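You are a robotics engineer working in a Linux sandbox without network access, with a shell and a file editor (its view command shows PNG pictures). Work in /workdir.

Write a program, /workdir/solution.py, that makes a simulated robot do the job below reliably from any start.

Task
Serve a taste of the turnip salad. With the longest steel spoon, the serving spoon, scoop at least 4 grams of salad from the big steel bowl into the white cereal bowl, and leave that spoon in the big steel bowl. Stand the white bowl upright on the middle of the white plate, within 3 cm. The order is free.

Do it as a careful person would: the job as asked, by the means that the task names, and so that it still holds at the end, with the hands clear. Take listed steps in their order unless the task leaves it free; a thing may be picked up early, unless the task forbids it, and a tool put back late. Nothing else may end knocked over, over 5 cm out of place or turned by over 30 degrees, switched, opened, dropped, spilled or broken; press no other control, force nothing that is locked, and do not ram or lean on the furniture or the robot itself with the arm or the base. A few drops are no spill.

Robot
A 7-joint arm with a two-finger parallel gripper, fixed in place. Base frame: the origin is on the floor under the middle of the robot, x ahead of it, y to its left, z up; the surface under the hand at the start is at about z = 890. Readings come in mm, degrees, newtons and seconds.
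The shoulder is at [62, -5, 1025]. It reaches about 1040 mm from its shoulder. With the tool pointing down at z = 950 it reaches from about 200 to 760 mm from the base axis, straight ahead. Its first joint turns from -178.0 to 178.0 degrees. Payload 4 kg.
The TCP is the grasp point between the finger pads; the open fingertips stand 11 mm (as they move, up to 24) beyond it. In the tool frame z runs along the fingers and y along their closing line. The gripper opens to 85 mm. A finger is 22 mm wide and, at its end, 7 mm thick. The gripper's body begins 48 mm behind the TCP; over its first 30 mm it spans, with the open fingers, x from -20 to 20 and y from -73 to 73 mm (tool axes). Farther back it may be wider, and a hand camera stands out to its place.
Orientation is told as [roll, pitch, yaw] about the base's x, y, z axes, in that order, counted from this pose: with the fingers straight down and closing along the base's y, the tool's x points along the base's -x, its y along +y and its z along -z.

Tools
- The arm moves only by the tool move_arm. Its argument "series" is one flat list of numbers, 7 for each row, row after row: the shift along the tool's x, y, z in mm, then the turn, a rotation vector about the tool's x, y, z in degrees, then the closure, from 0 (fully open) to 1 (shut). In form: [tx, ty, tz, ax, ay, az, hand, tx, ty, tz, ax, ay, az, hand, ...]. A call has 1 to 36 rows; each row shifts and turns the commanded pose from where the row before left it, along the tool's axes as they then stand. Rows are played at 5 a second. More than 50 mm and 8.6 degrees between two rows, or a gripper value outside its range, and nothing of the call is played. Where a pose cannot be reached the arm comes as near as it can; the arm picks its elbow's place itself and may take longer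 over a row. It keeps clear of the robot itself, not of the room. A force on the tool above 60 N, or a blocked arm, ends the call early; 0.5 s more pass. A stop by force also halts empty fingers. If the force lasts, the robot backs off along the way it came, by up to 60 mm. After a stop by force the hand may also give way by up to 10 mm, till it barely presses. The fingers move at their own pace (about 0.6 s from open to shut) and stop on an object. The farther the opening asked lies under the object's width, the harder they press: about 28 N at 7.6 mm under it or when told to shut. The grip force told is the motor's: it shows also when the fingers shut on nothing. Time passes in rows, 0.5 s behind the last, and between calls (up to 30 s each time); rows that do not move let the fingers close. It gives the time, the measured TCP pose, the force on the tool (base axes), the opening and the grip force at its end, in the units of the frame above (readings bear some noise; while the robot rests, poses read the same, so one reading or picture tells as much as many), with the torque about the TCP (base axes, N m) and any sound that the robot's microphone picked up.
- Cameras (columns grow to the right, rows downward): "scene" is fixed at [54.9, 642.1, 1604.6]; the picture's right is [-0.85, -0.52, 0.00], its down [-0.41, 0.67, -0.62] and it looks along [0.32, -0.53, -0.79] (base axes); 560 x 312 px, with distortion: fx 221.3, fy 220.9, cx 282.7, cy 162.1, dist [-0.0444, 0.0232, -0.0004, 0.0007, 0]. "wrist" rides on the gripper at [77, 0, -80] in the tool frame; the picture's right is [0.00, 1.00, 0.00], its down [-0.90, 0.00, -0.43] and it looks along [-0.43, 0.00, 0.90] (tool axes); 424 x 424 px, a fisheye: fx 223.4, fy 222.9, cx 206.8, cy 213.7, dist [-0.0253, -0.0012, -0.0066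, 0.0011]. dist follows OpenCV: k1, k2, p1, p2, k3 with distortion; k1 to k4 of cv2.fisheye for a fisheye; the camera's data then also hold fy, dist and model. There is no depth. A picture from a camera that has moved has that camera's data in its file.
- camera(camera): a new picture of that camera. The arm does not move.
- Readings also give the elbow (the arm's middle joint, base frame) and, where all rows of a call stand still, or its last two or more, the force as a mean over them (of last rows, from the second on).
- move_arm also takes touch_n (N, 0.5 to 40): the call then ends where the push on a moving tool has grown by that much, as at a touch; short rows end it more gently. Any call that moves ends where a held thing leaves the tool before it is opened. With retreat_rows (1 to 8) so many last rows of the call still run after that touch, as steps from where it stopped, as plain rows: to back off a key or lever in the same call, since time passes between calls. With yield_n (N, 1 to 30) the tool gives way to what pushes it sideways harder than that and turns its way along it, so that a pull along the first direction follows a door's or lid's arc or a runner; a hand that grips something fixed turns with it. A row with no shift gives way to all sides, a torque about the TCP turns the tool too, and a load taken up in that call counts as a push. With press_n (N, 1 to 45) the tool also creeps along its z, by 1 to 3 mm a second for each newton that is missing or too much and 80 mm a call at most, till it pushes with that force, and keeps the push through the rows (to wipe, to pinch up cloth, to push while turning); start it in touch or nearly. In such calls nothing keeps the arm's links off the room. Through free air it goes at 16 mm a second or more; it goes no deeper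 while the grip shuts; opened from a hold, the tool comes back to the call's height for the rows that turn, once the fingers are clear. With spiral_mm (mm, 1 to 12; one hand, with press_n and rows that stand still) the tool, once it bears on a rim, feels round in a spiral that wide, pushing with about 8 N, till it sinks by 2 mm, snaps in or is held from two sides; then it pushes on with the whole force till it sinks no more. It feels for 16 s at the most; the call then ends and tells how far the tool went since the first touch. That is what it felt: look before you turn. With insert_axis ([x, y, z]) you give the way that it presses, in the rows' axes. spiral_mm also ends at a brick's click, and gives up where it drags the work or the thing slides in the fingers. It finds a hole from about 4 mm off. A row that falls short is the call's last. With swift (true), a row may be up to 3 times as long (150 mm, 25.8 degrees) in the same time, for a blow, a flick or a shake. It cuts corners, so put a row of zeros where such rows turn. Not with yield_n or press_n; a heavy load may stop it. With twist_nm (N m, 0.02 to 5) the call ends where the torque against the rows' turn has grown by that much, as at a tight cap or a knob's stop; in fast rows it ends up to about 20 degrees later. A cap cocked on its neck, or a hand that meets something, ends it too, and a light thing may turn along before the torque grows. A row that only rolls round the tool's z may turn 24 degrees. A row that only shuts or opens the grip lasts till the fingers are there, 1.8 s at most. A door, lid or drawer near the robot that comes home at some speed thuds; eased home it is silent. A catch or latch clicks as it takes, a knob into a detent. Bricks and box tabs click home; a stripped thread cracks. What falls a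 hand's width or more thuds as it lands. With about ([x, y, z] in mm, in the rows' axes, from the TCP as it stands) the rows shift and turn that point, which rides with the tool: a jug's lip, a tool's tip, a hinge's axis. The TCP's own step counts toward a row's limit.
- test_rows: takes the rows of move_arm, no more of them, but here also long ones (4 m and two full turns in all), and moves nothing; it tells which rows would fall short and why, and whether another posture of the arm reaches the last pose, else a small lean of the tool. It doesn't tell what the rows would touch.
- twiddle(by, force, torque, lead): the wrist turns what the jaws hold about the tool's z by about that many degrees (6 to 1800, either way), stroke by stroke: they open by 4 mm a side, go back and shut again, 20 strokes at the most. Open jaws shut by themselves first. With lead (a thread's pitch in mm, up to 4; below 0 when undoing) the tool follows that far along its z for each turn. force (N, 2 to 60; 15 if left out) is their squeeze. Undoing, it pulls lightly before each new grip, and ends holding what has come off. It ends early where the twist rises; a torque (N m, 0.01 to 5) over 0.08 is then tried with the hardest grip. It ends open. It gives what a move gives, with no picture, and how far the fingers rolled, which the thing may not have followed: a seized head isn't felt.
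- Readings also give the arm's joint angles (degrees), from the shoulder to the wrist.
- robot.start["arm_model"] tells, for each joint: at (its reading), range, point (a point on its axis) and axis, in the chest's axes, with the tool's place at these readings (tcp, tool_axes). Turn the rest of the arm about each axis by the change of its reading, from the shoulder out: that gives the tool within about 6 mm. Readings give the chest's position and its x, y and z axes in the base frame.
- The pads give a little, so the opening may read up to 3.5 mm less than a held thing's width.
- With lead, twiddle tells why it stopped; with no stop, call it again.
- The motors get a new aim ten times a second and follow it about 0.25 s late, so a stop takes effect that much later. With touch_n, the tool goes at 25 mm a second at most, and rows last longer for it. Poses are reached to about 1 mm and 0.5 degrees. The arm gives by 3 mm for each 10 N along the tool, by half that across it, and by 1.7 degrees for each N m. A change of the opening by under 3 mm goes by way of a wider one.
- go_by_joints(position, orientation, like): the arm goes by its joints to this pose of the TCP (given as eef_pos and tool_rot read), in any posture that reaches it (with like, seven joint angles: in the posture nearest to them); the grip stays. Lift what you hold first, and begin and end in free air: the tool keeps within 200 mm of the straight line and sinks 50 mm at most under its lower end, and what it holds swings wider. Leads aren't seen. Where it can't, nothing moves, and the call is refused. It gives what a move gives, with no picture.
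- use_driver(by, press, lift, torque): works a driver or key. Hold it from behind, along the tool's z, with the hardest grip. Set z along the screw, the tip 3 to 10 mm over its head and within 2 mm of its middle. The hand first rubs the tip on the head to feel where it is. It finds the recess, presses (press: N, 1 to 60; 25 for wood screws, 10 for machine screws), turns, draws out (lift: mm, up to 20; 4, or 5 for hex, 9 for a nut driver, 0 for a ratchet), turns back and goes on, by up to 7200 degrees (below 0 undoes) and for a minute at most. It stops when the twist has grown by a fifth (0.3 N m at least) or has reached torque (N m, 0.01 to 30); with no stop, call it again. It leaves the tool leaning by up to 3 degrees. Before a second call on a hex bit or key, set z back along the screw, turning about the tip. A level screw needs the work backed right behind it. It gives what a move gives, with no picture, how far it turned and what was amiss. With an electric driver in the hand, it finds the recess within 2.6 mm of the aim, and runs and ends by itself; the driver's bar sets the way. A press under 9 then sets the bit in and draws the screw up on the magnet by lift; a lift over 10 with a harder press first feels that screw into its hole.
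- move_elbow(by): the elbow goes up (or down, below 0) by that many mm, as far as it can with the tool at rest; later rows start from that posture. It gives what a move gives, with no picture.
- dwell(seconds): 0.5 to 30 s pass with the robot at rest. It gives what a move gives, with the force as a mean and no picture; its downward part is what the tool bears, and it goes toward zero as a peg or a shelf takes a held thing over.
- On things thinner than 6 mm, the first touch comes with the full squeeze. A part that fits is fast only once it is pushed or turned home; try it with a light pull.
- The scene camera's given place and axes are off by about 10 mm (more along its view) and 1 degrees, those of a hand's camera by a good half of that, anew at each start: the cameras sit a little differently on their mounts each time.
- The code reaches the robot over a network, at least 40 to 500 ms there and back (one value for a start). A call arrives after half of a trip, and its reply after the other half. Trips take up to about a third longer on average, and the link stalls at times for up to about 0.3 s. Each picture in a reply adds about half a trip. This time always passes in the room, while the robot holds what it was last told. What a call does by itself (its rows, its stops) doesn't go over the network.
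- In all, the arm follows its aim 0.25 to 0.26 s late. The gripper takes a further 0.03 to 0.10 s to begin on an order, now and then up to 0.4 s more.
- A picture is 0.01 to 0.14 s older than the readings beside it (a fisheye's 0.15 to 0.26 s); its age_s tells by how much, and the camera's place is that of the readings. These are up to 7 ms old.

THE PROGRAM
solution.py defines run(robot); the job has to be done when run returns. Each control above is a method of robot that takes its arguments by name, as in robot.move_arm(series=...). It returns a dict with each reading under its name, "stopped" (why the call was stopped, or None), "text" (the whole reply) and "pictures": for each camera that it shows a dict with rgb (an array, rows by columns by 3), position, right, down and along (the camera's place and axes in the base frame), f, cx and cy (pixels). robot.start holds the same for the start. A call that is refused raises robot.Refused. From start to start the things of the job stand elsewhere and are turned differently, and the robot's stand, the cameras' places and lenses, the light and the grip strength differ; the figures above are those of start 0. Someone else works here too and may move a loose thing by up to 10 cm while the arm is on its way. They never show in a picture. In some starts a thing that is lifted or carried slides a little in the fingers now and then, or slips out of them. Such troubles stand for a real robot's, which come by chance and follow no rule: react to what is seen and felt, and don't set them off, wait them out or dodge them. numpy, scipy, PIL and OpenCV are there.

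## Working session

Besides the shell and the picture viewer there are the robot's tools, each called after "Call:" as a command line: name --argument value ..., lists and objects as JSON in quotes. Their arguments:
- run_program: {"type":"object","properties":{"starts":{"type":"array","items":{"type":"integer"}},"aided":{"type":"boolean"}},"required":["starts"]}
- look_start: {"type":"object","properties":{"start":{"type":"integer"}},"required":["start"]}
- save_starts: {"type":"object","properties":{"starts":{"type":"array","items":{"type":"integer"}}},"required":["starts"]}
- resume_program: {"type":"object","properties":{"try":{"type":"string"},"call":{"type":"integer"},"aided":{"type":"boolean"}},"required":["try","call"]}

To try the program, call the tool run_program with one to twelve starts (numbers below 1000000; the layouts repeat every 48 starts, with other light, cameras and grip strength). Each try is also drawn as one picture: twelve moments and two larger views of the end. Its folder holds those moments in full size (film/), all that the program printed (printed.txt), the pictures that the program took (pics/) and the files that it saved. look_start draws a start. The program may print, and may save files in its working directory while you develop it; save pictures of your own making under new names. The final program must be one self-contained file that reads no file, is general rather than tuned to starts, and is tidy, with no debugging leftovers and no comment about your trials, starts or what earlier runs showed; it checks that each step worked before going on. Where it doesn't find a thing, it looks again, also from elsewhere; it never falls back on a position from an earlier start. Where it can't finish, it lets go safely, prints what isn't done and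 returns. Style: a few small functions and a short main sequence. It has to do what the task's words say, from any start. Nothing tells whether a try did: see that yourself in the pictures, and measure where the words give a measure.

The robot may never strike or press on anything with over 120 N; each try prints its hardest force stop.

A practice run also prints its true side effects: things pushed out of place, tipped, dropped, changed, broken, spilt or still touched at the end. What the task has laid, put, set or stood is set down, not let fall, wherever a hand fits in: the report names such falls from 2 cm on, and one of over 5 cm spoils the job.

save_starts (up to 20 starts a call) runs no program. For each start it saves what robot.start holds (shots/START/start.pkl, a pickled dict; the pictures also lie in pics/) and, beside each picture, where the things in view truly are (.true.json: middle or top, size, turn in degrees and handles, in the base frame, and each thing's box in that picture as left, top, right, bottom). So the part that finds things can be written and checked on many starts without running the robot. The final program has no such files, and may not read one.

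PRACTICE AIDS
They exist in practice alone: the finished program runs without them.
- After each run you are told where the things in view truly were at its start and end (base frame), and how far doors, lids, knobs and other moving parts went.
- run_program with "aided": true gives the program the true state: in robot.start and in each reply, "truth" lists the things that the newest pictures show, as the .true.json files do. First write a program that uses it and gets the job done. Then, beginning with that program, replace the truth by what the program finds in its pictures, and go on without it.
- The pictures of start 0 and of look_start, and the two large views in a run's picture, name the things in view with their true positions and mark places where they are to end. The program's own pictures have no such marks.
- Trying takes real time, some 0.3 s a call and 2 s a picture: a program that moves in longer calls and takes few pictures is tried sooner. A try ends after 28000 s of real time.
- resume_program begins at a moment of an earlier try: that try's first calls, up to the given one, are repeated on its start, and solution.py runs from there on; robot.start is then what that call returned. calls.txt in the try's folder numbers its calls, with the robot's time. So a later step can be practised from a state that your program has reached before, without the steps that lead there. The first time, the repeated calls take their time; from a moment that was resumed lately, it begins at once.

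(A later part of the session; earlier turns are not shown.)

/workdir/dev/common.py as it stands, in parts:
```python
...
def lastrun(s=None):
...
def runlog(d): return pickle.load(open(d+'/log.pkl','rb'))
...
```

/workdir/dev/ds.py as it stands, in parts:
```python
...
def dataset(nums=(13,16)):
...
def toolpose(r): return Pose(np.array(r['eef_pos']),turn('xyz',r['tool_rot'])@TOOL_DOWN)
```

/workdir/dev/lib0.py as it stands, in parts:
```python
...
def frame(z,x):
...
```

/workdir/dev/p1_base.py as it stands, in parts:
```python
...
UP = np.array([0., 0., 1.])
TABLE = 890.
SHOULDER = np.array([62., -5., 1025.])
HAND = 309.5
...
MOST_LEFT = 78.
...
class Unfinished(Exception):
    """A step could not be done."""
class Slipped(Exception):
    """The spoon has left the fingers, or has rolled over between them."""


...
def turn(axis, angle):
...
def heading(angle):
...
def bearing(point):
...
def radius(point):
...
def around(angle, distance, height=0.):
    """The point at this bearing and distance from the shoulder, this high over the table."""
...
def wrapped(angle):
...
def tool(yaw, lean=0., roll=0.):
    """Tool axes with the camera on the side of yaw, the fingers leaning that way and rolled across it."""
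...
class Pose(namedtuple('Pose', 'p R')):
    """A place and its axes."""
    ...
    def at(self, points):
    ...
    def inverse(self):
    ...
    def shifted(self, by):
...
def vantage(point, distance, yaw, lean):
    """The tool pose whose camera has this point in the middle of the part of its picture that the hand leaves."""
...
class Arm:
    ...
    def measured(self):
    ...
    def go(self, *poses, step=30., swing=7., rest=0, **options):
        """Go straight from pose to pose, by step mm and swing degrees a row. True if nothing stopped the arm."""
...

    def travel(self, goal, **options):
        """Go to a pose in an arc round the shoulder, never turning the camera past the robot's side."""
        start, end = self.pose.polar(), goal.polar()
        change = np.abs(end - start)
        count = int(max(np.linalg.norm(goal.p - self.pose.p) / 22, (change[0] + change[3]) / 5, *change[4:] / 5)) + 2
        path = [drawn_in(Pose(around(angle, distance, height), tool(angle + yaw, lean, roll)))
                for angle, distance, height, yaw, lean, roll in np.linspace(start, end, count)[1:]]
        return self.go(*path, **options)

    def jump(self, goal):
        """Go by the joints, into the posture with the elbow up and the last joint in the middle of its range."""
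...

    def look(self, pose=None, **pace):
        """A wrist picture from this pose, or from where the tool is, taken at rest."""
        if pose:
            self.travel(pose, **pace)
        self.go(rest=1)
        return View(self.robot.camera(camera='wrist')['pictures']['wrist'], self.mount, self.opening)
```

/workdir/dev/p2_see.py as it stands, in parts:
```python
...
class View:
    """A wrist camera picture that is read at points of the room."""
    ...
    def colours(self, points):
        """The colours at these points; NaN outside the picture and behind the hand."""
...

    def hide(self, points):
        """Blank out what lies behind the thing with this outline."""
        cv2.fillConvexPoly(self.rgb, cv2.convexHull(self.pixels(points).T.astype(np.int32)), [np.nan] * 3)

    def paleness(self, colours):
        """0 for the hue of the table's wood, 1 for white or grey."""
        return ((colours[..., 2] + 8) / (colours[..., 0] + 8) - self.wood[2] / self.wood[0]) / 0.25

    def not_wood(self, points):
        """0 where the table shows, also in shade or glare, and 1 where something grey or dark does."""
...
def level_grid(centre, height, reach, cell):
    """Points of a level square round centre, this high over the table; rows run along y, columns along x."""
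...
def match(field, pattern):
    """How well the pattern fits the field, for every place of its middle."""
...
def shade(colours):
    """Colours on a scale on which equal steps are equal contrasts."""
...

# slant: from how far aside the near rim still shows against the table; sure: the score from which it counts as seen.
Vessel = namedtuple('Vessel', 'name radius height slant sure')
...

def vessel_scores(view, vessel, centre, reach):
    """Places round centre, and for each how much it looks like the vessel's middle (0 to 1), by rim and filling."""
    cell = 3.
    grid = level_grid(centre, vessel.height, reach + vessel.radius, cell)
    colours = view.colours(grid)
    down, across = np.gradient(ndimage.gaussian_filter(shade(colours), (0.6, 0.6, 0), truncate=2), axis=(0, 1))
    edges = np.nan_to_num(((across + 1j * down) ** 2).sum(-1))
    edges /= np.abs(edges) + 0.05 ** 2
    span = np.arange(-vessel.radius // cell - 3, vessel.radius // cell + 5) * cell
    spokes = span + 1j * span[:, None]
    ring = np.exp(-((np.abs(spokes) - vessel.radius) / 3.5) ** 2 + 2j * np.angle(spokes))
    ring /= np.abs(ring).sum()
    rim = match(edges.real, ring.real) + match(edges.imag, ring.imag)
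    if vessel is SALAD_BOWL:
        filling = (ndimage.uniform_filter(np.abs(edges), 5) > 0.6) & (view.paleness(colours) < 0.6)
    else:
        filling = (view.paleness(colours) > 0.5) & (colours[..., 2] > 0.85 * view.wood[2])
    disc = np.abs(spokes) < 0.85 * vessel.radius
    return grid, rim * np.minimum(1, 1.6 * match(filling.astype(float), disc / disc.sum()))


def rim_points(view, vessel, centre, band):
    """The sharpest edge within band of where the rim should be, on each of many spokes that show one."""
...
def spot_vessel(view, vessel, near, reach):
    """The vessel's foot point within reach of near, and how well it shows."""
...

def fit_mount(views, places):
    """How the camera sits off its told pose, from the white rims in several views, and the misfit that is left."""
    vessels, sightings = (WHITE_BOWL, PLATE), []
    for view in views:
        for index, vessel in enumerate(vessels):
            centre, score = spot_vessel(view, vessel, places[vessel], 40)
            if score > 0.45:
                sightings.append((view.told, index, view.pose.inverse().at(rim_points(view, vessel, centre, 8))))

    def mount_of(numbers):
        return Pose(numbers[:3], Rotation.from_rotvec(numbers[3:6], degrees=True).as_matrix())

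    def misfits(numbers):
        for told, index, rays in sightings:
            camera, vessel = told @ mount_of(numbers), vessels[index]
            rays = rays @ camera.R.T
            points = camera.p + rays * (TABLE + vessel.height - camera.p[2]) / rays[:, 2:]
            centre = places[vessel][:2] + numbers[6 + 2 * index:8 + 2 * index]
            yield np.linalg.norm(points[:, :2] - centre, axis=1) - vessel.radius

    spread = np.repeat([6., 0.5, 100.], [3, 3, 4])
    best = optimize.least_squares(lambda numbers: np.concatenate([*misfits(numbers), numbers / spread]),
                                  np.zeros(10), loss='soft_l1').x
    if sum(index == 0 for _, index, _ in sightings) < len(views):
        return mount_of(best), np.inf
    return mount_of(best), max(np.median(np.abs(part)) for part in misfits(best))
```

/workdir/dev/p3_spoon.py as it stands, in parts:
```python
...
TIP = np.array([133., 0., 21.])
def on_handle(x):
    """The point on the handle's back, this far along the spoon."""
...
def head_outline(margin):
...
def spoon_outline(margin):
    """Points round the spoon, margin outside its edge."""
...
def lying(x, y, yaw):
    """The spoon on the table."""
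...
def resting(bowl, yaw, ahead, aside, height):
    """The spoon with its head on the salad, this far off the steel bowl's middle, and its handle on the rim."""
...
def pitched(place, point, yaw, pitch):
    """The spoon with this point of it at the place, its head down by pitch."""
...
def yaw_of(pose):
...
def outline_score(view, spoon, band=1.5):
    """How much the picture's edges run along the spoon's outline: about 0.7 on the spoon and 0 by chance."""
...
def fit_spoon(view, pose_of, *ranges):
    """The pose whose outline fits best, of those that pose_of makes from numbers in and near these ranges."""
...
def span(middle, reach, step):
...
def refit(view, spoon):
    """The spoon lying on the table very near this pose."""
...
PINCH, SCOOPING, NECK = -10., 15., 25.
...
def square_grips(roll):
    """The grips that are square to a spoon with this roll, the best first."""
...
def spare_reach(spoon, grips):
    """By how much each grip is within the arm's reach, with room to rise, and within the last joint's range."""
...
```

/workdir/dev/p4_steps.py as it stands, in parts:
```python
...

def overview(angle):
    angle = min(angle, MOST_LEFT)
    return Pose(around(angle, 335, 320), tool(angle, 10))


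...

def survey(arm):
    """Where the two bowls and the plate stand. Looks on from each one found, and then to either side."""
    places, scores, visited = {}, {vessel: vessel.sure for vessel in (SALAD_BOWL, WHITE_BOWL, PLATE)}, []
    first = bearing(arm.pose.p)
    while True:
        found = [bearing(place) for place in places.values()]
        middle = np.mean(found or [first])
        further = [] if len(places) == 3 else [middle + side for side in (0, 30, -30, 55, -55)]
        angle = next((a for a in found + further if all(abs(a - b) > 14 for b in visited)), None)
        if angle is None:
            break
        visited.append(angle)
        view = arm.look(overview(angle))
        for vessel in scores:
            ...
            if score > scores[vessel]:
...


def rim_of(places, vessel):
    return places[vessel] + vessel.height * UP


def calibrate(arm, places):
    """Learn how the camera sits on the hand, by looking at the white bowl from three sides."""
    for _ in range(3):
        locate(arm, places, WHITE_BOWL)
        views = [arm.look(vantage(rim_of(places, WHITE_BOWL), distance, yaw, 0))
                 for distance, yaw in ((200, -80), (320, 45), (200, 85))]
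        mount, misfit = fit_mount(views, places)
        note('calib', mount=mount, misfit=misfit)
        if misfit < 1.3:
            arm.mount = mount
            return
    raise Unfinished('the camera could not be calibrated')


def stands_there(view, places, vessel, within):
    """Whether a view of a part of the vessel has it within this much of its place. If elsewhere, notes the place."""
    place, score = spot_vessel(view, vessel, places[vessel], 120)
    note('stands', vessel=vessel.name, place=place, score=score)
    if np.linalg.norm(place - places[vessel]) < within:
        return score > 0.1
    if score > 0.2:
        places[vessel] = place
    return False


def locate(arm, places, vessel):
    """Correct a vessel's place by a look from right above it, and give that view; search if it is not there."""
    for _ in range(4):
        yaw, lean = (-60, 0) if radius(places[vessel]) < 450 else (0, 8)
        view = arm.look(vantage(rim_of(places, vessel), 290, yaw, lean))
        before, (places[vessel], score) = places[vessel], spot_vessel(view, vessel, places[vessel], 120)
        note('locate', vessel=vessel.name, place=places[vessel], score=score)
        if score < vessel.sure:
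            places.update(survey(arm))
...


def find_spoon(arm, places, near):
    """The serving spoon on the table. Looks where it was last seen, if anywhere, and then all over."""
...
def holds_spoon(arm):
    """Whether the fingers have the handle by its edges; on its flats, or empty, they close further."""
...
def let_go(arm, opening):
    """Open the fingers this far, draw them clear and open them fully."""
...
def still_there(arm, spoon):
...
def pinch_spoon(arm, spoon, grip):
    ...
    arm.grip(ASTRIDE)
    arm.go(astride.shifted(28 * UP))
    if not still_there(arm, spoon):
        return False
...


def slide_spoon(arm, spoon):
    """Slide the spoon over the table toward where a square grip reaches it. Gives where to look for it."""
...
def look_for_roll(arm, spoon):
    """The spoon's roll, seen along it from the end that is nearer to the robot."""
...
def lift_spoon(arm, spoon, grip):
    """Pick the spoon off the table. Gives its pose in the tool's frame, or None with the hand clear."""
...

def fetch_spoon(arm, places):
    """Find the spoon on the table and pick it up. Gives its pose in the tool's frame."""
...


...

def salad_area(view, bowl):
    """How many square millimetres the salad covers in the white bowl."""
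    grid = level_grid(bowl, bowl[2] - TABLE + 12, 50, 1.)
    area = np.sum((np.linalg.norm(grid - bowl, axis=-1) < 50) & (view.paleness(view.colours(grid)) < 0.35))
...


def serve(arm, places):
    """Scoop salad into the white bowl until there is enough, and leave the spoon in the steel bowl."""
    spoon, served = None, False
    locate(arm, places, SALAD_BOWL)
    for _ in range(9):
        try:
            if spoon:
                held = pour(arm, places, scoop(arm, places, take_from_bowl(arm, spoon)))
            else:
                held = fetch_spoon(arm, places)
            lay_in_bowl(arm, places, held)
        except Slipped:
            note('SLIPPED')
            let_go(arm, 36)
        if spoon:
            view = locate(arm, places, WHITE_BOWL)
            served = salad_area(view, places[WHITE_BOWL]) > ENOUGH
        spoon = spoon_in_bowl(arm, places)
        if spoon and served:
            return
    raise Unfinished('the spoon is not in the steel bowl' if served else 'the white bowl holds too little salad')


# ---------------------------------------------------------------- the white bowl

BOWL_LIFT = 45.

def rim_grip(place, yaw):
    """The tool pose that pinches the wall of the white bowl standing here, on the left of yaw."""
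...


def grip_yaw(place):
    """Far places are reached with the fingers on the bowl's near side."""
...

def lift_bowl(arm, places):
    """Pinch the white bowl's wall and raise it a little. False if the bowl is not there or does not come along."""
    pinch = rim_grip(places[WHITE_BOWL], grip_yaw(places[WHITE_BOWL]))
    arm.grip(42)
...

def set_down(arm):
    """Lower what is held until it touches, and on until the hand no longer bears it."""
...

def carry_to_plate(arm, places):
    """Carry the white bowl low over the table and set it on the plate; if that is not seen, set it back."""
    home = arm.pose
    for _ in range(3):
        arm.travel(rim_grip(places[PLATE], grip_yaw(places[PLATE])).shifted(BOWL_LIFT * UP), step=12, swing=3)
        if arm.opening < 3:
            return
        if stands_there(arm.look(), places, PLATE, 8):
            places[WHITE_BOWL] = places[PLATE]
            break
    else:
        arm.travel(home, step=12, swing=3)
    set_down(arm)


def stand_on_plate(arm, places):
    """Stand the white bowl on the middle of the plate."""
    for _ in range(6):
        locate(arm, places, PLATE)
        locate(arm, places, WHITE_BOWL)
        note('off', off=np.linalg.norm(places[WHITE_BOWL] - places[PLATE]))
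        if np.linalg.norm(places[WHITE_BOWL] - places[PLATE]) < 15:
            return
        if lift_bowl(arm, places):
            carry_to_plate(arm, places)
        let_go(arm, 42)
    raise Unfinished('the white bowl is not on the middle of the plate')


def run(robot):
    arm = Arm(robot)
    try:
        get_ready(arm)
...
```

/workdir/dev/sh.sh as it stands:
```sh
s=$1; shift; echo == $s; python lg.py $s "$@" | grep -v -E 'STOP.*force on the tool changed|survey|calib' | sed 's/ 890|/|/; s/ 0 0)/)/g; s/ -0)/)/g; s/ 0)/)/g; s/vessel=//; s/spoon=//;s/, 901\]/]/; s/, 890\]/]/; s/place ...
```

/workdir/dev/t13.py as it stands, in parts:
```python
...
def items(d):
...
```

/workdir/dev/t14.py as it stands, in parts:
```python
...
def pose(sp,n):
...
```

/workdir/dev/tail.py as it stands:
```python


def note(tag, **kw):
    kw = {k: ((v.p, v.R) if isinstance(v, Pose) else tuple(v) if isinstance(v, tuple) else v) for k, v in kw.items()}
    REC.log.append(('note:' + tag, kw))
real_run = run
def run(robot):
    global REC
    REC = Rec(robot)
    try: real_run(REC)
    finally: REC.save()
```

```bash
cd /workdir/dev; python - <<'E'
s=open('p1_base.py').read()
s=s.replace('''    def travel(self, goal, **options):
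        """Go to a pose in an arc round the shoulder, never turning the camera past the robot's side."""''','''    def travel(self, goal, **options):
        """Go to a pose in an arc round the shoulder, never turning the camera past the robot's side."""''')
s=s.replace('''        return self.go(*path, **options)

    def jump''','''        arrived = self.go(*path, **options)
        self.raise_elbow()
        return arrived

    def raise_elbow(self):
        """Swing the elbow back up if it has drifted to the side."""
        sideways = heading(bearing(self.pose.at(-HAND * UP)) + 90)
        if abs((self.reading['elbow'] - SHOULDER) @ sideways) > 70:
            self.reading = self.robot.move_elbow(by=200)

    def jump''')
s=s.replace('''    """The spoon has left the fingers, or has rolled over between them."""''','''    """The fingers do not have the spoon."""''')
s=s.replace('''    def look(self, pose=None, **pace):''','''    def look(self, pose=None):''').replace("self.travel(pose, **pace)","self.travel(pose)")
open('p1_base.py','w').write(s)

s=open('p2_see.py').read()
a=s.index('    def hide('); b=s.index('    def paleness')
s=s[:a]+s[b:]
a=s.index('# slant:'); b=s.index('def vessel_scores')
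s=s[:a]+'''# slant: from how far aside, for each mm of height, the near rim still shows against the table.
Vessel = namedtuple('Vessel', 'name radius height slant')
SALAD_BOWL = Vessel('steel bowl', 121.7, 126., 0.3)
WHITE_BOWL = Vessel('white bowl', 75.2, 68., 0.25)
PLATE = Vessel('plate', 100.6, 20., 1.2)
VESSELS = (SALAD_BOWL, WHITE_BOWL, PLATE)


'''+s[b:]
a=s.index('def fit_mount')
s=s[:a]+'''def fit_mount(views, places):
    """How the camera sits off its told pose, from the white rims in several views, and the misfit that is left."""
    vessels, best, spread = (WHITE_BOWL, PLATE), np.zeros(10), np.repeat([6., 0.5, 100.], [3, 3, 4])

    def mount_of(numbers):
        return Pose(numbers[:3], Rotation.from_rotvec(numbers[3:6], degrees=True).as_matrix())

    def misfits(numbers):
        for told, index, rays in sightings:
            camera, vessel = told @ mount_of(numbers), vessels[index]
            rays = rays @ camera.R.T
            points = camera.p + rays * (TABLE + vessel.height - camera.p[2]) / rays[:, 2:]
            centre = places[vessel][:2] + numbers[6 + 2 * index:8 + 2 * index]
            yield np.linalg.norm(points[:, :2] - centre, axis=1) - vessel.radius

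    for band, least in ((12, 0.3), (6, 0.45)):
        sightings = []
        for view, (index, vessel) in product(views, enumerate(vessels)):
            view.pose = view.told @ mount_of(best)
            centre, score = spot_vessel(view, vessel, places[vessel], 40)
            if score > least:
                sightings.append((view.told, index, view.pose.inverse().at(rim_points(view, vessel, centre, band))))
        best = optimize.least_squares(lambda numbers: np.concatenate([*misfits(numbers), numbers / spread]),
                                      best, loss='soft_l1').x
    if sum(index == 0 for _, index, _ in sightings) < len(views):
        return mount_of(best), np.inf
    return mount_of(best), max(np.median(np.abs(part)) for part in misfits(best))
'''
open('p2_see.py','w').write(s)

s=open('p4_steps.py').read()
a=s.index('def survey('); b=s.index('def calibrate(')
s=s[:a]+'''def rim_of(places, vessel):
    return places[vessel] + vessel.height * UP


def look_down_on(arm, places, vessel):
    yaw, lean = (-60, 0) if radius(places[vessel]) < 450 else (0, 8)
    return arm.look(vantage(rim_of(places, vessel), 290, yaw, lean))


def survey(arm):
    """Where the two bowls and the plate stand. Looks at a doubtful one from above, and to either side for the rest."""
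    places, scores, inspected = {}, dict.fromkeys(VESSELS, 0.3), []
    sweep = [bearing(arm.pose.p) + side for side in (0, 35, -35, 70, -70)]
    while min(scores.values()) < 0.6:
        doubtful = [vessel for vessel, place in places.items()
                    if scores[vessel] < 0.6 and all(np.linalg.norm(place - other) > 60 for other in inspected)]
        if doubtful:
            inspected.append(places[doubtful[0]])
            view = look_down_on(arm, places, doubtful[0])
        elif sweep:
            view = arm.look(overview(sweep.pop(0)))
        else:
            break
        sightings = [spot_vessel(view, vessel, view.pose.p, 420) for vessel in VESSELS]
        for vessel, (place, score) in zip(VESSELS, sightings):
            if score > scores[vessel] and all(score >= rival or np.linalg.norm(place - at) > 60 for at, rival in sightings):
                places[vessel], scores[vessel] = place, score
    if min(scores.values()) < 0.45:
        raise Unfinished(f'the {min(scores, key=scores.get).name} is not to be found')
    return places


'''+s[b:]
s=s.replace('''        yaw, lean = (-60, 0) if radius(places[vessel]) < 450 else (0, 8)
        view = arm.look(vantage(rim_of(places, vessel), 290, yaw, lean))
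        before''','''        view = look_down_on(arm, places, vessel)
        before''').replace("if score < vessel.sure:","if score < 0.45:")
s=s.replace('''def overview(angle):
    angle = min(angle, MOST_LEFT)''','''def overview(angle):
    angle = np.clip(angle, -110., MOST_LEFT)''')

a=s.index('def fetch_spoon(')
s=s[:a]+'''def fetch_spoon(arm, places, near):
    """Find the spoon on the table and bring it over the steel bowl. Gives its pose in the tool's frame."""
    for _ in range(12):
        spoon = find_spoon(arm, places, near)
        near = spoon.p
        grips = square_grips(look_for_roll(arm, spoon) if spare_reach(spoon, square_grips(0)).max() > -25 else 0)
        grip = next((grip for grip, spare in zip(grips, spare_reach(spoon, grips)) if spare > 0), None)
        if grip is None:
            near = slide_spoon(arm, spoon)
            continue
        note('grip', grip=grip)
        held = lift_spoon(arm, spoon, grip)
        if held:
            return regauge(arm, hold_over_bowl(arm, places, held), held)
    raise Unfinished('the serving spoon could not be gripped')


def check_hold(arm):
    if arm.opening < 1.5:
        raise Slipped


def hold_over_bowl(arm, places, held):
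    """Carry the spoon over the steel bowl, and look down."""
    view = arm.look(vantage(rim_of(places, SALAD_BOWL), 265, -90 if held.R[0, 0] > 0 else 90, 15))
    check_hold(arm)
    return view


def regauge(arm, view, held):
    """The spoon's pose in the tool's frame after its head may have tipped down between the fingertips."""
    def tipped(aside, tip):
        return arm.measured @ Pose(np.array([0, aside, 0]), turn('y', tip * held.R[1, 1])) @ held

    spoon = fit_spoon(view, tipped, [0], span(18, 24, 2))
    note('regauge', spoon=spoon, score=outline_score(view, spoon), was=tipped(0, 0))
    return arm.measured.inverse() @ spoon if outline_score(view, spoon) > 0.3 else held


# ---------------------------------------------------------------- serving

# Paths of the spoon's tip: how far ahead of a bowl's middle, how high over the table, and the pitch, head down.
CARRY = (42, 195, -8)
SCOOP = [(-45, 100, 50), (-10, 52, 47), (20, 31, 43), (48, 27, 38), (60, 58, 27), (65, 95, 14), (58, 135, 0), CARRY]
POUR = [(42, 125, -4), (25, 60, 30), (8, 42, 62), (0, 45, 80)]
LAY = [(72, 190, 15), (72, 110, 22), (72, 35, 22)]
ENOUGH = 2000


def spoon_heading(place):
    """The spoon points to the robot's right at a bowl, and inward where the wrist would else be too far left."""
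    limit = MOST_LEFT + 9
    room = radius(place) * np.sin(np.radians(limit - bearing(place)))
    return min(bearing(place) - 90, limit - 180 + np.degrees(np.arcsin(np.clip(room / 270, 0, 1))))


def along_path(held, place, path):
    """The tool poses that lead the spoon's tip along a path at the bowl that stands at this place."""
    yaw = spoon_heading(place)
    return [pitched(place + ahead * heading(yaw) + height * UP, TIP, yaw, pitch) @ held.inverse()
            for ahead, height, pitch in path]


def lay_in_bowl(arm, places, held):
    """Lay the spoon into the steel bowl, its head on the salad and its handle on the rim."""
    for _ in range(5):
        if stands_there(hold_over_bowl(arm, places, held), places, SALAD_BOWL, 15):
            above, low, under = along_path(held, places[SALAD_BOWL], LAY)
            if arm.go(above) and arm.go(low, step=5, touch_n=3):
                arm.go(under, step=2.5, touch_n=2.5)
                note('laid', spoon=arm.measured @ held, tip=(arm.measured @ held).at(TIP)[2] - TABLE)
                return let_go(arm, 36)
            check_hold(arm)
    raise Unfinished('the spoon could not be laid into the steel bowl')


def spoon_in_bowl(arm, places):
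    """The pose of the spoon if it rests in the steel bowl, else None."""
    for _ in range(2):
        bowl, yaw = places[SALAD_BOWL], spoon_heading(places[SALAD_BOWL])
        view = arm.look(vantage(resting(bowl, yaw, 25, 0, 70).p, 240, yaw - bearing(bowl), 5))
        if stands_there(view, places, SALAD_BOWL, 8):
            break
        locate(arm, places, SALAD_BOWL)
    spoon = fit_spoon(view, partial(resting, bowl), span(yaw, 16, 2), span(10, 42, 6), span(0, 30, 5), [60, 70])
    note('resting', spoon=spoon, score=outline_score(view, spoon))
    return spoon if outline_score(view, spoon) > 0.35 else None


def take_from_bowl(arm, spoon):
    """Grip the resting spoon deep in the fingers. Gives its pose in the tool's frame."""
    deep = spoon @ Pose(on_handle(SCOOPING), tool(0, 30))
    arm.go(deep.shifted(-55 * deep.R[:, 2]))
    arm.grip(40)
    arm.go(deep, step=5, touch_n=4)
    arm.grip(0)
    note('regripped')
    if not holds_spoon(arm):
        raise Slipped
    return arm.measured.inverse() @ spoon


def scoop(arm, places, held):
    """Push the head under the salad and raise it level. True if the arm went the whole way."""
    entry, *path = along_path(held, places[SALAD_BOWL], SCOOP)
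    done = arm.go(entry, step=15, swing=5) and arm.go(*path, step=8, swing=3, rest=3)
    check_hold(arm)
    return done


def pour(arm, places, held):
    """Carry the spoonful to the white bowl and, if that is seen under it, tip it in."""
    for _ in range(3):
        above, level, *tipping = along_path(held, places[WHITE_BOWL], [CARRY] + POUR)
        arrived = arm.travel(above, step=18, swing=4) and arm.go(level, step=12)
        check_hold(arm)
        if arrived and stands_there(arm.look(), places, WHITE_BOWL, 12):
            arm.go(*tipping, step=12, swing=5, rest=4)
            note('poured')
            arm.go(*tipping[-2::-1], level, above, step=20)
            return
        arm.go(above)


'''+s[s.index('def salad_area'):]
a=s.index('def serve('); b=s.index('# ---------------------------------------------------------------- the white bowl')
s=s[:a]+'''def serve(arm, places):
    """Scoop salad into the white bowl until there is enough, and leave the spoon in the steel bowl."""
    spoon, lost_at, served = None, None, False
    locate(arm, places, SALAD_BOWL)
    for _ in range(8):
        try:
            held = take_from_bowl(arm, spoon) if spoon else fetch_spoon(arm, places, lost_at)
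            if spoon and scoop(arm, places, held):
                pour(arm, places, held)
            lay_in_bowl(arm, places, held)
        except Slipped:
            note('SLIPPED')
            lost_at = around(bearing(arm.pose.p), radius(arm.pose.p))
            let_go(arm, 36)
        if spoon:
            view = locate(arm, places, WHITE_BOWL)
            served = salad_area(view, places[WHITE_BOWL]) > ENOUGH
        spoon = spoon_in_bowl(arm, places)
        if spoon and served:
            return
    raise Unfinished('the spoon is not in the steel bowl' if served else 'the white bowl holds too little salad')


'''+s[b:]
s=s.replace('''    grid = level_grid(bowl, bowl[2] - TABLE + 12, 50, 1.)''','''    grid = level_grid(bowl, 12, 50, 1.)''')
a=s.index('def carry_to_plate('); b=s.index('def run(robot)')
s=s[:a]+'''def carry_to_plate(arm, places):
    """Carry the white bowl low over the table and set it on the plate. If that is not seen, set it back."""
    home = arm.pose
    for _ in range(3):
        arm.travel(rim_grip(places[PLATE]).shifted(BOWL_LIFT * UP), step=12, swing=3)
        if arm.opening < 3:
            return False
        if stands_there(arm.look(), places, PLATE, 8):
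            set_down(arm)
            return True
    arm.travel(home, step=12, swing=3)
    set_down(arm)
    return False


def stand_on_plate(arm, places):
    """Stand the white bowl on the middle of the plate."""
    for _ in range(5):
        locate(arm, places, PLATE)
        locate(arm, places, WHITE_BOWL)
        placed = lift_bowl(arm, places) and carry_to_plate(arm, places)
        let_go(arm, 42)
        if placed:
            view = locate(arm, places, PLATE)
            places[WHITE_BOWL], score = spot_vessel(view, WHITE_BOWL, places[PLATE], 120)
            note('off', off=np.linalg.norm(places[WHITE_BOWL] - places[PLATE]), score=score)
            if score > 0.45 and np.linalg.norm(places[WHITE_BOWL] - places[PLATE]) < 22:
                return
    raise Unfinished('the white bowl is not on the middle of the plate')


'''+s[b:]
a=s.index('def rim_grip('); b=s.index('def lift_bowl(')
s=s[:a]+'''def rim_grip(place):
    """The tool pose that pinches the wall of the white bowl standing here: on its left, or if it is far, its near side."""
    yaw = bearing(place) + np.interp(radius(place), [400, 600], [0, 80])
    axes = tool(yaw, 0, -19)
    return Pose(place + 73 * heading(yaw + 90) + WHITE_BOWL.height * UP + 10 * axes[:, 2], axes)


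'''+s[b:]
s=s.replace("rim_grip(places[WHITE_BOWL], grip_yaw(places[WHITE_BOWL]))","rim_grip(places[WHITE_BOWL])")
s=s.replace('''    arm.go(astride.shifted(28 * UP))
    if not still_there(arm, spoon):''','''    if not (arm.go(astride.shifted(28 * UP), step=5, touch_n=4) and still_there(arm, spoon)):''')
open('p4_steps.py','w').write(s)
E
cat > t35.py <<'E'
from ds import *
import copy
rng=np.random.default_rng(0); out=[]
X=[x for x in dataset() if x['kind']=='calibrate']
for s in sorted({x['s'] for x in X}):
    xs=[x for x in X if x['s']==s][-3:]; M=Pose(*next(r for t,r in runlog(lastrun(s) if int(s)>100 else '/workdir/runs/013_start'+s) if t=='note:calib')['mount'])
    row=[]
    for dz in (0,18,-18):
        off=Pose(np.array([*rng.normal(0,5,2),dz]),Rotation.from_rotvec(rng.normal(0,.6,3),degrees=True).as_matrix()); views=[]
        for x in xs:
            v=View(x['pic'],M,85); v.told=v.pose@off; v.pose=v.told; views.append(v)
        places={ves:centre(xs[0],ves)+[*rng.normal(0,8,2),0] for ves in VESSELS}
        m,mis=fit_mount(views,places); e=(off@m).at(np.array([0,-100,250.]))-[0,-100,250]
        row.append('%.0f/%.1f'%(np.linalg.norm(e),mis))
    out.append(s+':'+' '.join(row))
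print(' | '.join(out))
E
time python t35.py; sh sh.sh 116 regripped area SLIP resting | head; for s in 118 139 108 137 104; do sh sh.sh $s area off down | tr '\n' ' ' | sed 's/[0-9]*s p[0-9]* //g; s/op [0-9.]*//g' | cut -c1-260; echo; done
```

```text
1:0/0.3 0/0.4 0/0.4 | 102:0/0.6 0/0.5 0/0.4 | 104:0/0.4 0/0.6 0/0.5 | 108:0/0.4 0/0.4 0/0.4 | 11:0/0.5 0/0.5 0/0.4 | 116:0/0.4 0/0.4 0/0.3 | 118:0/0.5 0/0.6 0/0.4 | 122:0/0.4 0/0.5 0/0.4 | 137:0/0.5 0/0.5 0/0.5 | 138:0/0.7 0/0.6 0/0.6 | 139:0/0.4 0/0.4 0/0.4 | 141:0/0.5 0/0.5 0/0.5 | 2:0/0.5 0/0.4 0/0.4 | 25:0/0.4 0/0.4 0/0.4 | 37:0/0.5 0/0.5 0/0.4 | 57:0/0.6 0/0.4 0/0.4
== 116
140s p19 resting (357 125 981|-75 24) 0.63 true [357,126,995] y-75 t22
151s p19 regripped op 8.8 
212s p24 area area=1994 
217s p25 resting (349 143 985|-76 27) 0.59 true [352,136,994] y-76 t26
228s p25 regripped op 9.3 
289s p30 area area=3726 
294s p31 resting (354 134 984|-75 24) 0.53 true [356,129,989] y-74 t28
== 118  81s STOP serve/fetch_spoon/lift_spoon/go stopped in row 12: the held thing left the tool; t [] [518,554,1077]  117s STOP serve/lay_in_bowl/look/travel/go  29: joint 6 at its end ; short by 13.0 mm and 5.0 degree [592,130 area area=0   245s STOP serve/l

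== 139 area area=2008  off off=299.30  down load=2.63 z=955.10   down load=0.52 z=954.90   off off=5.38  

== 108  132s STOP serve/fetch_spoon/lift_spoon/go stopped in row 11: the held thing left the tool; t [] [685,362,1058 area area=2032  off off=378.63  down load=2.43 z=956.20   down load=0.95 z=955.90   down load=-2.37 z=955.60   off off=2.12  

== 137 area area=2606  off off=232.83  down load=2.42 z=953.10   down load=0.41 z=952.80   off off=1.75  

== 104 area area=0  area area=3748  off off=236.41  down load=2.29 z=955.70   down load=0.70 z=955.50   down load=-0.16 z=955.50   off off=2.97  

real	0m9.619s
user	0m9.227s
sys	0m0.557s
```

```bash
cd /workdir/dev; cat > t36.py <<'E'
from ds import *
def frac(view,spoon):
    inside, outside = (view.not_wood(spoon.at(spoon_outline(margin))) for margin in (-3, 4.5))
    return np.sum((inside - outside > 0.3) & (outside < 0.5)) / max(np.isfinite(inside + outside).sum(), 30), np.isfinite(inside+outside).sum()
def cands(view, near, reach):
    cell, half = 3., 52
    grid = level_grid(near, 12, reach + 140, cell)
    marks = np.nan_to_num(view.not_wood(grid), nan=0.3); guesses = []
    for yaw in range(0, 360, 5):
        pattern = np.zeros((2 * half + 1, 2 * half + 1))
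        for margin, weight in ((-3.5, 1), (9, -1)):
            x, y, _ = np.round(spoon_outline(margin) @ turn('z', yaw).T / cell).astype(int).T
            np.add.at(pattern, (y + half, x + half), weight)
        scores = match(marks - 0.3, pattern)
        guesses.append((scores.max(), *grid.reshape(-1, 3)[scores.argmax(), :2], yaw))
    return [refit(view, lying(*guess[1:])) for guess in sorted(guesses, reverse=True)[:5]]
T_=[];F_=[]
for x in dataset((16,)):
    if x['kind']!='find_spoon': continue
    v=View(x['pic'],x['mount'],85); tp=toolpose(x['last']); near=v.pose.p+tp.R[:,2]*(v.pose.p[2]-TABLE)/-tp.R[2,2]
    th=x['known']['serving spoon']; c=np.array(th['centre']); best=None
    for f in cands(v,near,230):
        ok=np.linalg.norm((f.p-c)[:2])<25 and abs(wrapped(yaw_of(f)-th['yaw']))<10
        sh=np.std(np.nan_to_num(shade(v.colours(f.at(head_outline(-12)))[:, 2]), nan=5))
        row=(round(float(frac(v,f)[0]),2),round(float(outline_score(v,f)),2),round(float(sh),2),int(frac(v,f)[1]),x['s'],x['n'])
        if ok: best=max(best or row,row)
        elif np.linalg.norm((f.p-c)[:2])>60: F_.append(row)
    if best: T_.append(best)
    if x['s']=='138' and x['n']>2: print(x['n'],round(np.linalg.norm((near-c)[:2])),best,end=' ; ')
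print('\nTRUE',sorted(T_)[:6]); print('FALSE',sorted(F_)[-4:],sorted(F_,key=lambda r:r[1])[-4:])
E
time python t36.py
```

```text
3 328 None ; 4 566 None ; 5 157 (0.73, 0.55, 0.18, 82, '138', 5) ; 6 4 (0.62, 0.57, 0.22, 91, '138', 6) ; 7 253 (0.66, 0.54, 0.24, 91, '138', 7) ; 8 537 None ; 9 98 (0.58, 0.52, 0.24, 91, '138', 9) ; 10 442 None ; 11 256 None ; 
TRUE [(0.58, 0.52, 0.24, 91, '138', 9), (0.62, 0.57, 0.22, 91, '138', 6), (0.66, 0.54, 0.24, 91, '138', 7), (0.73, 0.55, 0.18, 82, '138', 5), (0.77, 0.83, 0.16, 86, '118', 1), (0.8, 0.82, 0.22, 91, '118', 2)]
FALSE [(0.69, 0.46, 0.24, 52, '138', 2), (0.7, 0.36, 0.3, 56, '141', 2), (0.7, 0.46, 0.24, 53, '138', 2), (0.7, 0.54, 0.04, 46, '108', 4)] [(0.53, 0.51, 0.03, 55, '108', 3), (0.56, 0.51, 0.04, 52, '108', 6), (0.62, 0.52, 0.04, 52, '108', 6), (0.7, 0.54, 0.04, 46, '108', 4)]
real	0m31.285s
user	0m31.155s
sys	0m0.300s
```

```bash
cd /workdir/dev; ls; wc -l p1_base.py p2_see.py p3_spoon.py p4_steps.py rec.py tail.py; cat build.sh
```

```text
build.sh
cal10.pkl
callno.py
common.py
ds.py
e1.py
e2.py
e3.py
e4.py
e5.py
ev.py
exp_head.py
kin.py
layouts.npy
lg.py
lib0.py
mkexp.py
moved.py
old_p3.txt
old_p3_013.txt
old_p4.txt
old_p4_013.txt
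out
p1_base.py
p2_see.py
p3_spoon.py
p4_steps.py
piv.py
rec.py
sh.sh
show.py
slip.py
sol_013.py
t1.py
t10.py
t11.py
t12.py
t13.py
t14.py
t15.py
t16.py
t17.py
t18.py
t19.py
t2.py
t20.py
t21.py
t22.py
t23.py
t24.py
t25.py
t26.py
t27.py
t28.py
t29.py
t3.py
t30.py
t31.py
t32.py
t33.py
t34.py
t35.py
t36.py
t4.py
t5.py
t6.py
t7.py
t8.py
t9.py
tail.py
top.py
x1.py
  182 p1_base.py
  144 p2_see.py
  195 p3_spoon.py
  431 p4_steps.py
   18 rec.py
   11 tail.py
  981 total
cd /workdir/dev; cat p[0-9]_*.py rec.py tail.py > ../solution.py; cd ..; python -c "import solution"
```

```bash
cd /workdir/dev; cat p1_base.py p2_see.py
```

```text
"""Serve a taste of salad into the white bowl, and stand that bowl on the plate.

Lengths are in mm and angles in degrees, in the robot's base frame. All seeing is done with the wrist camera.
"""
from collections import namedtuple
from functools import cache, partial
from itertools import product

import cv2
import numpy as np
from scipy import ndimage, optimize
from scipy.spatial.transform import Rotation

UP = np.array([0., 0., 1.])
TABLE = 890.
SHOULDER = np.array([62., -5., 1025.])
HAND = 309.5
WRIST_RANGE = 722.
MOST_LEFT = 78.
CAMERA = np.array([77., 0., -80.])
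FINGERTIP = 22.7
TOOL_DOWN = np.diag([-1., 1., -1.])


class Unfinished(Exception):
    """A step could not be done."""


class Slipped(Exception):
    """The fingers do not have the spoon."""


# ---------------------------------------------------------------- geometry

def turn(axis, angle):
    return Rotation.from_euler(axis, angle, degrees=True).as_matrix()


def heading(angle):
    angle = np.radians(angle)
    return np.stack([np.cos(angle), np.sin(angle), 0 * angle], -1)


def bearing(point):
    return np.degrees(np.arctan2(point[1] - SHOULDER[1], point[0] - SHOULDER[0]))


def radius(point):
    return np.hypot(point[0] - SHOULDER[0], point[1] - SHOULDER[1])


def around(angle, distance, height=0.):
    """The point at this bearing and distance from the shoulder, this high over the table."""
    return SHOULDER * [1, 1, 0] + distance * heading(angle) + (TABLE + height) * UP


def wrapped(angle):
    return (angle + 180) % 360 - 180


def tool(yaw, lean=0., roll=0.):
    """Tool axes with the camera on the side of yaw, the fingers leaning that way and rolled across it."""
    return turn('ZXY', [yaw, roll, -lean]) @ np.diag([1., -1., -1.])


class Pose(namedtuple('Pose', 'p R')):
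    """A place and its axes."""

    def __matmul__(self, other):
        return Pose(self.at(other.p), self.R @ other.R)

    def at(self, points):
        return self.p + points @ self.R.T

    def inverse(self):
        return Pose(-self.p @ self.R, self.R.T)

    def shifted(self, by):
        return Pose(self.p + by, self.R)

    def polar(self):
        yaw, roll, pitch = Rotation.from_matrix(self.R @ np.diag([1., -1., -1.])).as_euler('ZXY', degrees=True)
        angle = bearing(self.p)
        return np.array([angle, radius(self.p), self.p[2] - TABLE, wrapped(yaw - angle), -pitch, roll])


def wrist_distance(p, fingers):
    return np.linalg.norm(p - HAND * fingers - SHOULDER, axis=-1)


def drawn_in(pose):
    """The pose, moved toward the robot as far as the arm's reach demands."""
    while wrist_distance(pose.p, pose.R[:, 2]) > WRIST_RANGE and radius(pose.p) > 300:
        pose = pose.shifted(-2 * heading(bearing(pose.p)))
    return pose


def vantage(point, distance, yaw, lean):
    """The tool pose whose camera has this point in the middle of the part of its picture that the hand leaves."""
    axes = tool(bearing(point) + yaw, lean)
    return drawn_in(Pose(point - distance * axes[:, 2] - axes @ CAMERA, axes))


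# ---------------------------------------------------------------- the arm

class Arm:
    """Moves the tool by poses, and keeps the commanded pose and the last readings."""

    def __init__(self, robot):
        self.robot, self.reading, self.closure = robot, robot.start, 0.
        self.pose, self.mount = self.measured, Pose(np.zeros(3), np.eye(3))

    @property
    def measured(self):
        axes = turn('xyz', self.reading['tool_rot']) @ TOOL_DOWN
        return Pose(np.array(self.reading['eef_pos'], float), axes)

    @property
    def opening(self):
        return self.reading['opening']

    def go(self, *poses, step=30., swing=7., rest=0, **options):
        """Go straight from pose to pose, by step mm and swing degrees a row. True if nothing stopped the arm."""
        rows = []
        for goal in poses:
            spin = Rotation.from_matrix(self.pose.R.T @ goal.R).as_rotvec(degrees=True)
            way = goal.p - self.pose.p
            count = int(max(np.linalg.norm(way) / step, np.linalg.norm(spin) / swing)) + 1
            for i in range(count):
                axes = self.pose.R @ Rotation.from_rotvec(spin * i / count, degrees=True).as_matrix()
                rows.append([*(way @ axes / count), *(spin / count), self.closure])
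            self.pose = goal
        rows += [[0] * 6 + [self.closure]] * rest
        for first in range(0, len(rows), 36):
            self.reading = self.robot.move_arm(series=np.ravel(rows[first:first + 36]).tolist(), **options)
            if self.reading['stopped'] or any(key.startswith('out of reach') for key in self.reading):
                self.pose = self.measured
                return False
        return True

    def travel(self, goal, **options):
        """Go to a pose in an arc round the shoulder, never turning the camera past the robot's side."""
        start, end = self.pose.polar(), goal.polar()
        change = np.abs(end - start)
        count = int(max(np.linalg.norm(goal.p - self.pose.p) / 22, (change[0] + change[3]) / 5, *change[4:] / 5)) + 2
        path = [drawn_in(Pose(around(angle, distance, height), tool(angle + yaw, lean, roll)))
                for angle, distance, height, yaw, lean, roll in np.linspace(start, end, count)[1:]]
        arrived = self.go(*path, **options)
        self.raise_elbow()
        return arrived

    def raise_elbow(self):
        """Swing the elbow back up if it has drifted to the side."""
        sideways = heading(bearing(self.pose.at(-HAND * UP)) + 90)
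        if abs((self.reading['elbow'] - SHOULDER) @ sideways) > 70:
            self.reading = self.robot.move_elbow(by=200)

    def jump(self, goal):
        """Go by the joints, into the posture with the elbow up and the last joint in the middle of its range."""
        angles = Rotation.from_matrix(goal.R @ TOOL_DOWN).as_euler('xyz', degrees=True)
        self.reading = self.robot.go_by_joints(position=goal.p.tolist(), orientation=angles.tolist(),
                                               like=[bearing(goal.p), 10, 0, 80, 0, 65, 0])
        self.pose = goal

    def shift(self, by, **options):
        return self.go(self.pose.shifted(by), **options)

    def grip(self, opening):
        self.closure = 1 - opening / 85
        self.go(rest=3)

    def load(self):
        """The weight on the tool, in newtons."""
        self.reading = self.robot.dwell(seconds=1.)
        return -self.reading['mean force'][2]

    def look(self, pose=None):
        """A wrist picture from this pose, or from where the tool is, taken at rest."""
        if pose:
            self.travel(pose)
        self.go(rest=1)
        return View(self.robot.camera(camera='wrist')['pictures']['wrist'], self.mount, self.opening)


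# ---------------------------------------------------------------- pictures

class View:
    """A wrist camera picture that is read at points of the room."""

    def __init__(self, picture, mount, opening):
        self.picture = picture
        axes = np.column_stack([picture[name] for name in ('right', 'down', 'along')])
        self.told = Pose(np.array(picture['position'], float), axes)
        self.pose = self.told @ mount
        self.rgb = cv2.GaussianBlur(picture['rgb'].astype(np.float32), (0, 0), 0.7)
        warm = self.rgb[(self.rgb[..., 0] > 80) & (self.rgb[..., 2] < 0.8 * self.rgb[..., 0])]
        self.wood = np.median(warm, axis=0) if len(warm) else np.array([210., 165., 115.])
        rows, columns = np.indices(self.rgb.shape[:2])
        aside, below = np.abs(columns - picture['cx']), rows - picture['cy']
        hand = (below > 18 + 0.6 * np.maximum(aside - 50 - opening, 0)) & ~((opening > 80) & (aside < 55) & (below < 125))
        self.rgb[hand | (np.hypot(aside, below) > picture['f'])] = np.nan

    def pixels(self, points):
        """The columns and rows at which these points show in the fisheye."""
        lens = self.picture
        x, y, z = np.moveaxis(self.pose.inverse().at(points), -1, 0)
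        off_axis = np.hypot(x, y) + 1e-9
        angle = np.minimum(np.arctan2(off_axis, z), 1.3)
        scale = angle * np.polyval([*lens['dist'][::-1], 1], angle ** 2) / off_axis
        return np.array([lens['cx'] + lens['f'] * x * scale, lens['cy'] + lens['fy'] * y * scale])

    def colours(self, points):
        """The colours at these points; NaN outside the picture and behind the hand."""
        where = self.pixels(points)[::-1]
        return np.stack([ndimage.map_coordinates(self.rgb[..., c], where, order=1, cval=np.nan) for c in range(3)], -1)

    def paleness(self, colours):
        """0 for the hue of the table's wood, 1 for white or grey."""
        return ((colours[..., 2] + 8) / (colours[..., 0] + 8) - self.wood[2] / self.wood[0]) / 0.25

    def not_wood(self, points):
        """0 where the table shows, also in shade or glare, and 1 where something grey or dark does."""
        colours = self.colours(points)
        cold = (0.75 - (colours[..., 0] - colours[..., 2]) / (self.wood[0] - self.wood[2])) / 0.4
        dark = (0.6 - colours[..., 0] / self.wood[0]) / 0.2
        return np.clip(np.maximum(np.minimum(self.paleness(colours), cold), dark), 0, 1)


def level_grid(centre, height, reach, cell):
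    """Points of a level square round centre, this high over the table; rows run along y, columns along x."""
    x, y = np.meshgrid(*[np.arange(-reach, reach + cell / 2, cell)] * 2)
    return np.stack([centre[0] + x, centre[1] + y, np.full_like(x, TABLE + height)], -1)


def match(field, pattern):
    """How well the pattern fits the field, for every place of its middle."""
    return cv2.filter2D(field, -1, pattern, borderType=cv2.BORDER_CONSTANT)


def shade(colours):
    """Colours on a scale on which equal steps are equal contrasts."""
    return np.log(colours + 25)


# ---------------------------------------------------------------- bowls and plate

# slant: from how far aside, for each mm of height, the near rim still shows against the table.
Vessel = namedtuple('Vessel', 'name radius height slant')
SALAD_BOWL = Vessel('steel bowl', 121.7, 126., 0.3)
WHITE_BOWL = Vessel('white bowl', 75.2, 68., 0.25)
PLATE = Vessel('plate', 100.6, 20., 1.2)
VESSELS = (SALAD_BOWL, WHITE_BOWL, PLATE)


def vessel_scores(view, vessel, centre, reach):
    """Places round centre, and for each how much it looks like the vessel's middle (0 to 1), by rim and filling."""
    cell = 3.
    grid = level_grid(centre, vessel.height, reach + vessel.radius, cell)
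    colours = view.colours(grid)
    down, across = np.gradient(ndimage.gaussian_filter(shade(colours), (0.6, 0.6, 0), truncate=2), axis=(0, 1))
    edges = np.nan_to_num(((across + 1j * down) ** 2).sum(-1))
    edges /= np.abs(edges) + 0.05 ** 2
    span = np.arange(-vessel.radius // cell - 3, vessel.radius // cell + 5) * cell
    spokes = span + 1j * span[:, None]
    ring = np.exp(-((np.abs(spokes) - vessel.radius) / 3.5) ** 2 + 2j * np.angle(spokes))
    ring /= np.abs(ring).sum()
    rim = match(edges.real, ring.real) + match(edges.imag, ring.imag)
    if vessel is SALAD_BOWL:
        filling = (ndimage.uniform_filter(np.abs(edges), 5) > 0.6) & (view.paleness(colours) < 0.6)
    else:
        filling = (view.paleness(colours) > 0.5) & (colours[..., 2] > 0.85 * view.wood[2])
    disc = np.abs(spokes) < 0.85 * vessel.radius
    return grid, rim * np.minimum(1, 1.6 * match(filling.astype(float), disc / disc.sum()))


def rim_points(view, vessel, centre, band):
    """The sharpest edge within band of where the rim should be, on each of many spokes that show one."""
    spokes = heading(np.arange(0., 360., 4.))
    radii = vessel.radius + np.arange(-band, band + 0.1, 0.4)
    middle = np.array([*centre[:2], TABLE + vessel.height])
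    warmth = shade(view.colours(middle + spokes[:, None] * radii[:, None])) @ [0.5, 0, -1]
    sharpness = np.gradient(warmth, axis=1)
    eye = view.pose.p - middle
    clear = (sharpness.max(axis=1) > 0.005) & (spokes @ eye - vessel.radius < vessel.slant * eye[2])
    return middle + spokes[clear] * radii[sharpness[clear].argmax(axis=1), None]


def spot_vessel(view, vessel, near, reach):
    """The vessel's foot point within reach of near, and how well it shows."""
    grid, scores = vessel_scores(view, vessel, near, reach)
    scores[np.linalg.norm((grid - near)[..., :2], axis=-1) > reach] = 0
    centre = grid.reshape(-1, 3)[scores.argmax()]
    points = rim_points(view, vessel, centre, 7)[:, :2]
    if len(points) > 20:
        centre = optimize.least_squares(lambda c: np.linalg.norm(points - c, axis=1) - vessel.radius,
                                        centre[:2], loss='cauchy').x
    return np.array([*centre[:2], TABLE]), scores.max()


def fit_mount(views, places):
    """How the camera sits off its told pose, from the white rims in several views, and the misfit that is left."""
    vessels, best, spread = (WHITE_BOWL, PLATE), np.zeros(10), np.repeat([6., 0.5, 100.], [3, 3, 4])

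    def mount_of(numbers):
        return Pose(numbers[:3], Rotation.from_rotvec(numbers[3:6], degrees=True).as_matrix())

    def misfits(numbers):
        for told, index, rays in sightings:
            camera, vessel = told @ mount_of(numbers), vessels[index]
            rays = rays @ camera.R.T
            points = camera.p + rays * (TABLE + vessel.height - camera.p[2]) / rays[:, 2:]
            centre = places[vessel][:2] + numbers[6 + 2 * index:8 + 2 * index]
            yield np.linalg.norm(points[:, :2] - centre, axis=1) - vessel.radius

    for band, least in ((12, 0.3), (6, 0.45)):
        sightings = []
        for view, (index, vessel) in product(views, enumerate(vessels)):
            view.pose = view.told @ mount_of(best)
            centre, score = spot_vessel(view, vessel, places[vessel], 40)
            if score > least:
                sightings.append((view.told, index, view.pose.inverse().at(rim_points(view, vessel, centre, band))))
        best = optimize.least_squares(lambda numbers: np.concatenate([*misfits(numbers), numbers / spread]),
                                      best, loss='soft_l1').x
    if sum(index == 0 for _, index, _ in sightings) < len(views):
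        return mount_of(best), np.inf
    return mount_of(best), max(np.median(np.abs(part)) for part in misfits(best))
```

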